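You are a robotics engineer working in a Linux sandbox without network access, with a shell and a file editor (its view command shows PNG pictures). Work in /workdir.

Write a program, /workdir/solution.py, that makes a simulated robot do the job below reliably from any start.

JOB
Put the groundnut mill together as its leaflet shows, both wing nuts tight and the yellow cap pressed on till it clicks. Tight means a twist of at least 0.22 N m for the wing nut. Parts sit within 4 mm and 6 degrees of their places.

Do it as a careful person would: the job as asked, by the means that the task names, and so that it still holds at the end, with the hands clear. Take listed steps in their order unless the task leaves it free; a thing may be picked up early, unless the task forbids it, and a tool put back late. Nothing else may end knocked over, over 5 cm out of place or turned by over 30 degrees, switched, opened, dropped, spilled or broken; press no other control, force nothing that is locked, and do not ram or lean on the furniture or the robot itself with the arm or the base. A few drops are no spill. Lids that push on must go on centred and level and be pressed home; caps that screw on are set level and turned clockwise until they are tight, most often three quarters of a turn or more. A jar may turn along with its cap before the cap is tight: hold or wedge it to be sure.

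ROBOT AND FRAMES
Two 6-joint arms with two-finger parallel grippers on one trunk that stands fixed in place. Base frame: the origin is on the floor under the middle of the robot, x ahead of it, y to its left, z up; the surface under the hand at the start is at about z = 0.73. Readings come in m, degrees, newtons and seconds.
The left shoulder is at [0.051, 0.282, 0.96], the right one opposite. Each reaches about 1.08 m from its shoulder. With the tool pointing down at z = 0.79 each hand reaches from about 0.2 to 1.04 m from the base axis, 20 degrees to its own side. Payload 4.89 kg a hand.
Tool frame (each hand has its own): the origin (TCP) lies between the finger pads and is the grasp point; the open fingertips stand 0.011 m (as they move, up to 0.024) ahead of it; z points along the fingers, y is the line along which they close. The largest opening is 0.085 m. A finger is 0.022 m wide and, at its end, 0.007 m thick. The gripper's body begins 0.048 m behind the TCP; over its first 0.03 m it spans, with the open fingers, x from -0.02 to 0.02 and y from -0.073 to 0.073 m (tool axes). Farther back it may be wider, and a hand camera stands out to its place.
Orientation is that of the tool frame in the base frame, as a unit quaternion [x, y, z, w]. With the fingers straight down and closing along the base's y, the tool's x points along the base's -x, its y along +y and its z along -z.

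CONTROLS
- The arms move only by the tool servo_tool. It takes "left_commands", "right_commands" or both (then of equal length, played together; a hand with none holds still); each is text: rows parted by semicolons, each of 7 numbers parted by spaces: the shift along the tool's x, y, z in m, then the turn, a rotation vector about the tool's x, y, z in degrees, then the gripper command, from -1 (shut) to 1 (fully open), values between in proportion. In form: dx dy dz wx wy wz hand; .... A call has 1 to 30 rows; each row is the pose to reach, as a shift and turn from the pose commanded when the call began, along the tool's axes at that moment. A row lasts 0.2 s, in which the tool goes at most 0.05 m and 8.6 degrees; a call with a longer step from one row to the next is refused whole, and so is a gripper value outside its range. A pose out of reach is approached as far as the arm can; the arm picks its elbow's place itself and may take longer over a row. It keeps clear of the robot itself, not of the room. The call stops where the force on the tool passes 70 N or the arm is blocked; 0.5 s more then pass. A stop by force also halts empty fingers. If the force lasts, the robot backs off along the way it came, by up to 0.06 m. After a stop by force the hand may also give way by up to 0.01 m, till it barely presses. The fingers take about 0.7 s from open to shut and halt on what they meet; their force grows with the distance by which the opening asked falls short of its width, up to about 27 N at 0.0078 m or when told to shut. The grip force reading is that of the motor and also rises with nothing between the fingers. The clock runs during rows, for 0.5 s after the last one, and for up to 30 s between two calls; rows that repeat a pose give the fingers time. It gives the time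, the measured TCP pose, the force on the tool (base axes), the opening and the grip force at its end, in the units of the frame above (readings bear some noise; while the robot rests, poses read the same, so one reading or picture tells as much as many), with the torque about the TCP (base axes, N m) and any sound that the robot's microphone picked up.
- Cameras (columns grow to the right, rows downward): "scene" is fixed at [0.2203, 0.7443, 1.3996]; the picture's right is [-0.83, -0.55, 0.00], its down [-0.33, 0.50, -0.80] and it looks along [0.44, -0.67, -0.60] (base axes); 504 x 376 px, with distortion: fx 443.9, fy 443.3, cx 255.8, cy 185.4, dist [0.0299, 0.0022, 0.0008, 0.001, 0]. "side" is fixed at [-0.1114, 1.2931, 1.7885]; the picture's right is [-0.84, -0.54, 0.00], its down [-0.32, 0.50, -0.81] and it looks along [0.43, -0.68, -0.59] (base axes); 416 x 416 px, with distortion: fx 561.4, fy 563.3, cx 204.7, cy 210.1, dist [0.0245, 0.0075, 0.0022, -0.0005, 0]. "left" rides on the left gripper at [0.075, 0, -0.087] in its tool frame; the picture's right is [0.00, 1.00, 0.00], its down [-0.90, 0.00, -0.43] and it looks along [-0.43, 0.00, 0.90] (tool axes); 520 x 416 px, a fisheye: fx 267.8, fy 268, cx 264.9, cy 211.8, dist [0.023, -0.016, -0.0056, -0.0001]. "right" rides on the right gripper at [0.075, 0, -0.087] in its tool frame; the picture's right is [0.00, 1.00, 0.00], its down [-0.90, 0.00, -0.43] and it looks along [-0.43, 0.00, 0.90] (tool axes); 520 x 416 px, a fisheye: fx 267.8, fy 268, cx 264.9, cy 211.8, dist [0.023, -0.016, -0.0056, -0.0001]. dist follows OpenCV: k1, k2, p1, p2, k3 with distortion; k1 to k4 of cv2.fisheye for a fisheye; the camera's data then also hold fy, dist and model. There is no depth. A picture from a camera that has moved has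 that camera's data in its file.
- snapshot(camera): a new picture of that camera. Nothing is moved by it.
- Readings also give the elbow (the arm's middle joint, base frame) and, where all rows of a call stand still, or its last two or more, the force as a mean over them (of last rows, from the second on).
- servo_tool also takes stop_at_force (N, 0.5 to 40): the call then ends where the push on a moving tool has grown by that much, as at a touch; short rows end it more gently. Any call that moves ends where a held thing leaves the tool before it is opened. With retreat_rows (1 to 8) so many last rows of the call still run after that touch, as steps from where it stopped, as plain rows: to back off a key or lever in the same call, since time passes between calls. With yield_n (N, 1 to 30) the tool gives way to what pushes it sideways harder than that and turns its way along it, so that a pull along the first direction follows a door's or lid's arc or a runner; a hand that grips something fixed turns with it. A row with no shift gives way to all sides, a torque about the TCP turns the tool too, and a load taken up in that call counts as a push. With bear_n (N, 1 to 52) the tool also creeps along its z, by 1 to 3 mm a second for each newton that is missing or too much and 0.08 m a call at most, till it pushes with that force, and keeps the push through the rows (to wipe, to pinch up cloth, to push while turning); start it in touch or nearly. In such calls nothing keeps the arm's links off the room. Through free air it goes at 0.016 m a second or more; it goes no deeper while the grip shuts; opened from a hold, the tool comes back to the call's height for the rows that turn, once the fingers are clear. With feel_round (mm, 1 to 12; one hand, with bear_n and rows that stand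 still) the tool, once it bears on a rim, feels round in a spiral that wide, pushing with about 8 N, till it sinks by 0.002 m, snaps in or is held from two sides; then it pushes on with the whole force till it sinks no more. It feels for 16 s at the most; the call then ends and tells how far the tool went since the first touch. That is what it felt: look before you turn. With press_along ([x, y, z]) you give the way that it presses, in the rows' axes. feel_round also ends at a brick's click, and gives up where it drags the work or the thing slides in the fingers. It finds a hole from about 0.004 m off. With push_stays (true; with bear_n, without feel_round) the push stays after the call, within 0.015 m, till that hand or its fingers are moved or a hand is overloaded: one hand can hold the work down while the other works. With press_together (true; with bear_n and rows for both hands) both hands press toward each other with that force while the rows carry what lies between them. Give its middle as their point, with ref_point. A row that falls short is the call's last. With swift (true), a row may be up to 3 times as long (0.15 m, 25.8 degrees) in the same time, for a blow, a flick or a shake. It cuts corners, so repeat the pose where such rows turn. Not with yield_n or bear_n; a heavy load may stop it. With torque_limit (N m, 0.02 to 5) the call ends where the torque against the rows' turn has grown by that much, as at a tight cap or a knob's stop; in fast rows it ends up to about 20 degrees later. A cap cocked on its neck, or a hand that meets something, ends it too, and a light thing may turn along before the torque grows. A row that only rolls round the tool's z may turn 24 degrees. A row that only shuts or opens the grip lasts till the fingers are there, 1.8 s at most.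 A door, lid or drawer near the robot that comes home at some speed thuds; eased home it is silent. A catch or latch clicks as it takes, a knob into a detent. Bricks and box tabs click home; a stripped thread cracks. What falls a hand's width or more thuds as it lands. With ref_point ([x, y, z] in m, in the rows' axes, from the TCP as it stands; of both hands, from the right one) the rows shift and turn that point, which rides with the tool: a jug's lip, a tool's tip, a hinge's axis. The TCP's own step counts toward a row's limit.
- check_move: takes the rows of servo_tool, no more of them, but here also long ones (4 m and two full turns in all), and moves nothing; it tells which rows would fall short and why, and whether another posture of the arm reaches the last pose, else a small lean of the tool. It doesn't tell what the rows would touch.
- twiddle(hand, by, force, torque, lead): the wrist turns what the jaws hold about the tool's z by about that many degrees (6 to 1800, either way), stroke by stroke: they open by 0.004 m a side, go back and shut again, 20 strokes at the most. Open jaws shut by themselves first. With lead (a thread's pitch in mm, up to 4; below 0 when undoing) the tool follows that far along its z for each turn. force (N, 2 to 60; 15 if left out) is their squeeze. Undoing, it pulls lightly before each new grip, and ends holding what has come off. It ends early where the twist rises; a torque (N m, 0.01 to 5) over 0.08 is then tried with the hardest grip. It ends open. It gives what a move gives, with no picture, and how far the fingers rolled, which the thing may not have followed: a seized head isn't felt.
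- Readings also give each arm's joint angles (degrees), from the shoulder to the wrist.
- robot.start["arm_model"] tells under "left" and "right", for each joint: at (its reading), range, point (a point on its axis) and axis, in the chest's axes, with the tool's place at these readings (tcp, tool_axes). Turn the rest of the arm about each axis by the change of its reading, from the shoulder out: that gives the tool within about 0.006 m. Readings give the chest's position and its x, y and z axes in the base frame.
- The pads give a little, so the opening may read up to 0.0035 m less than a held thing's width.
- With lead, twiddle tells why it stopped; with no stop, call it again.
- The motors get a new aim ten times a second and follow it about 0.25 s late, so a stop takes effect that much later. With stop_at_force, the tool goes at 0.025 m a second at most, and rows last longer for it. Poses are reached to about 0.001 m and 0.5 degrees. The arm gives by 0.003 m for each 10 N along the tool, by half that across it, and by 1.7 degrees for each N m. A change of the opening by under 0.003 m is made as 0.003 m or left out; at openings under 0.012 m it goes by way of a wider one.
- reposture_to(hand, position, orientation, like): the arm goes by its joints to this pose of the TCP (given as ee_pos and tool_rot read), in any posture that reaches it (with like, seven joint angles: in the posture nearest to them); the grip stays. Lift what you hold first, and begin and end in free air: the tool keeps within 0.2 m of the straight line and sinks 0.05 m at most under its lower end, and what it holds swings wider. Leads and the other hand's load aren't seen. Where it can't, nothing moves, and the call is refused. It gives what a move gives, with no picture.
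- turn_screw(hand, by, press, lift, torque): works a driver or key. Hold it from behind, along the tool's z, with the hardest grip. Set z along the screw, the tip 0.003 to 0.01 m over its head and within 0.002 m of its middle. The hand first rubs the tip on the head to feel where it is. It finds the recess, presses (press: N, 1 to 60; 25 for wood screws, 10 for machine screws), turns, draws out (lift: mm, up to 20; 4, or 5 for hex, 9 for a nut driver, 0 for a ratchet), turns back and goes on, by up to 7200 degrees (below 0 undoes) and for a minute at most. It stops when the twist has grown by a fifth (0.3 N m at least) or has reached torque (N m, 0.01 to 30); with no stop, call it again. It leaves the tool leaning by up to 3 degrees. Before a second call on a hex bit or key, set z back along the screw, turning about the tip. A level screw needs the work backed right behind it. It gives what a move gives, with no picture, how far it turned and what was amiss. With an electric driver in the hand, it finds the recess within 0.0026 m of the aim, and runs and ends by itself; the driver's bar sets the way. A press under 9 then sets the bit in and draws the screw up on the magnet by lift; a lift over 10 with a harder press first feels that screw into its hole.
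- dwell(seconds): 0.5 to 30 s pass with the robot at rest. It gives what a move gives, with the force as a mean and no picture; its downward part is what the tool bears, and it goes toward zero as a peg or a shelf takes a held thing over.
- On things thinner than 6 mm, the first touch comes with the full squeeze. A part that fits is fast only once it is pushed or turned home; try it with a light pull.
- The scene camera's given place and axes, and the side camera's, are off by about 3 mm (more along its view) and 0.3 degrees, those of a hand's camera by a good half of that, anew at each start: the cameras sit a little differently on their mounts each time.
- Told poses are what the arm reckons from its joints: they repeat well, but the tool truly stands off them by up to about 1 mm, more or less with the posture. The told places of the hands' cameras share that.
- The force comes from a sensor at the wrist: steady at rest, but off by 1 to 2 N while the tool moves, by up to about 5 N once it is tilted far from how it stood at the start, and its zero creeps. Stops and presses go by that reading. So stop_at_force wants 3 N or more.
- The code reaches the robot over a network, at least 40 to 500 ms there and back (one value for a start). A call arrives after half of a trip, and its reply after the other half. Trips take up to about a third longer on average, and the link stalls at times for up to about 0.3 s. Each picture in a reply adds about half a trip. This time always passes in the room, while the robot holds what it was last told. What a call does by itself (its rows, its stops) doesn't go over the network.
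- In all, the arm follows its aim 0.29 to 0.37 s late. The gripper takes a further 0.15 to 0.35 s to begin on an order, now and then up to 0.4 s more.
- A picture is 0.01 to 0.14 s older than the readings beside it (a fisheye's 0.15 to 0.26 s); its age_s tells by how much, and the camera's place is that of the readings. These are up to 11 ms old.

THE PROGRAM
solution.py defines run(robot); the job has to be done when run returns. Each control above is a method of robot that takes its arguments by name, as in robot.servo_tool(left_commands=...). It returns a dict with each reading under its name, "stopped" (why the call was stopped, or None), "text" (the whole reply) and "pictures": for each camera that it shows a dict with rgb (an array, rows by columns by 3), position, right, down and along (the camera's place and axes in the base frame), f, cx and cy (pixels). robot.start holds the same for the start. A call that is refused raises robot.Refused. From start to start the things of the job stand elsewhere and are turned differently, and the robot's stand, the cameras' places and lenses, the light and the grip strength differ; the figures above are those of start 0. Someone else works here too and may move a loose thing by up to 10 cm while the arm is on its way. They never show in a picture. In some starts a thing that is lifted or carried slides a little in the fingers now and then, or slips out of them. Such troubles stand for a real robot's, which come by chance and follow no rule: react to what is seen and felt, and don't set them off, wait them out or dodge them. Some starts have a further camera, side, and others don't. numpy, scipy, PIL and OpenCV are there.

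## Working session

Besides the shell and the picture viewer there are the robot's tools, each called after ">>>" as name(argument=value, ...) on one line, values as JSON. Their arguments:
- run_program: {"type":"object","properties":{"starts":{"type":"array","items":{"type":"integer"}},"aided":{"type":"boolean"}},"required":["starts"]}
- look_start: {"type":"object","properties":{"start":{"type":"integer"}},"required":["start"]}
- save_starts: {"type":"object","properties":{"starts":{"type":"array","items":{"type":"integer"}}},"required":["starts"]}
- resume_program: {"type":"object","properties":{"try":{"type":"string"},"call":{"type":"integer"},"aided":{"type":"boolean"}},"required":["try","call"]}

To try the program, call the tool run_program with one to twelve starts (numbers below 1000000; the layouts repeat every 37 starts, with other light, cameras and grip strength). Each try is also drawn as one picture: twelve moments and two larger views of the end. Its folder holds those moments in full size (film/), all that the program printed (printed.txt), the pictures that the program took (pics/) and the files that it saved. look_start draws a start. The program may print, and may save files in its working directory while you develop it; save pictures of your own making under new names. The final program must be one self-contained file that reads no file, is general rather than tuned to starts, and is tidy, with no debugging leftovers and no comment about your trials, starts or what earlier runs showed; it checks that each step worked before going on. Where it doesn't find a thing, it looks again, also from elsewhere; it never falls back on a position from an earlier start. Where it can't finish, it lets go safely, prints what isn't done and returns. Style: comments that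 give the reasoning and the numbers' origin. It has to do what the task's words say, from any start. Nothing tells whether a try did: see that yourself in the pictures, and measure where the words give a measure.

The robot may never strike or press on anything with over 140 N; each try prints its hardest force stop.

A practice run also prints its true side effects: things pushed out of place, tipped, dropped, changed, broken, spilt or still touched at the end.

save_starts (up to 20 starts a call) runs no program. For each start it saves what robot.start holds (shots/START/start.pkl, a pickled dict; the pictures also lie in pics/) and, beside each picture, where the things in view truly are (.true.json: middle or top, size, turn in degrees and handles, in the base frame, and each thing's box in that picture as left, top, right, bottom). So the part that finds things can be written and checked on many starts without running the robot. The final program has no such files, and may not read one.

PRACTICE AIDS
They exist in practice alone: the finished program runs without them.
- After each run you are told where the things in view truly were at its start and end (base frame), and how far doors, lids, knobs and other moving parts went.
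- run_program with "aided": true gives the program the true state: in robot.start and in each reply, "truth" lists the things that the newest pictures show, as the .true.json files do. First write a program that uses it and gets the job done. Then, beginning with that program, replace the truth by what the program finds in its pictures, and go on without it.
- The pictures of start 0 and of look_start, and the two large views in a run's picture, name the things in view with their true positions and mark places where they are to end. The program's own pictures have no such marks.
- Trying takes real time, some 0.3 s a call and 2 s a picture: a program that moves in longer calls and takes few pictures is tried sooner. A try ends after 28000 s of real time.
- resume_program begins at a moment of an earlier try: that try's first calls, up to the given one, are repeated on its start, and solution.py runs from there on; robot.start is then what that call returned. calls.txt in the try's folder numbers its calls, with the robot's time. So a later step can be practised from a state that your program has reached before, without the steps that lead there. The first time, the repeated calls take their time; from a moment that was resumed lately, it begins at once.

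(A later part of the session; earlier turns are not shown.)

View /workdir/v/end.png

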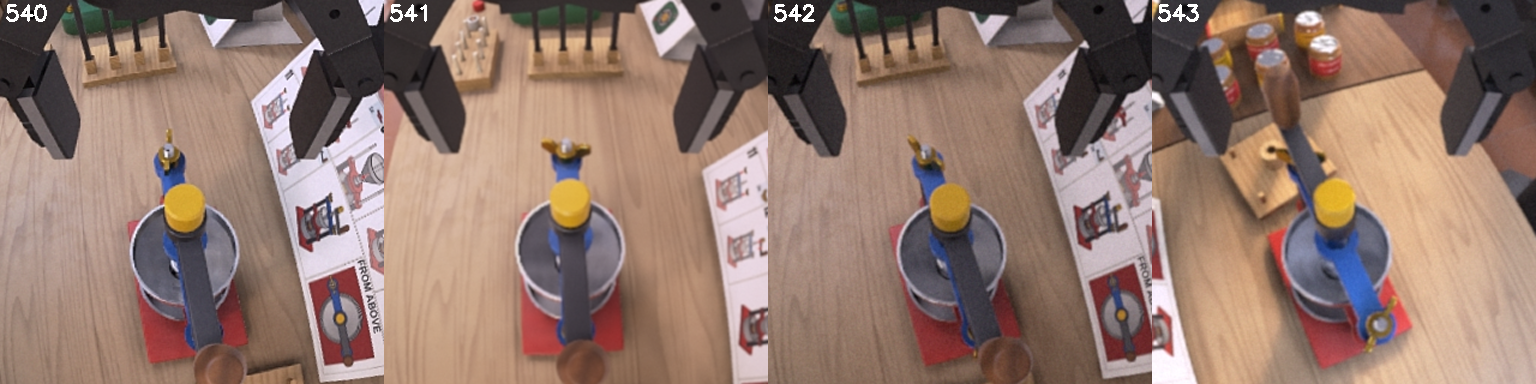

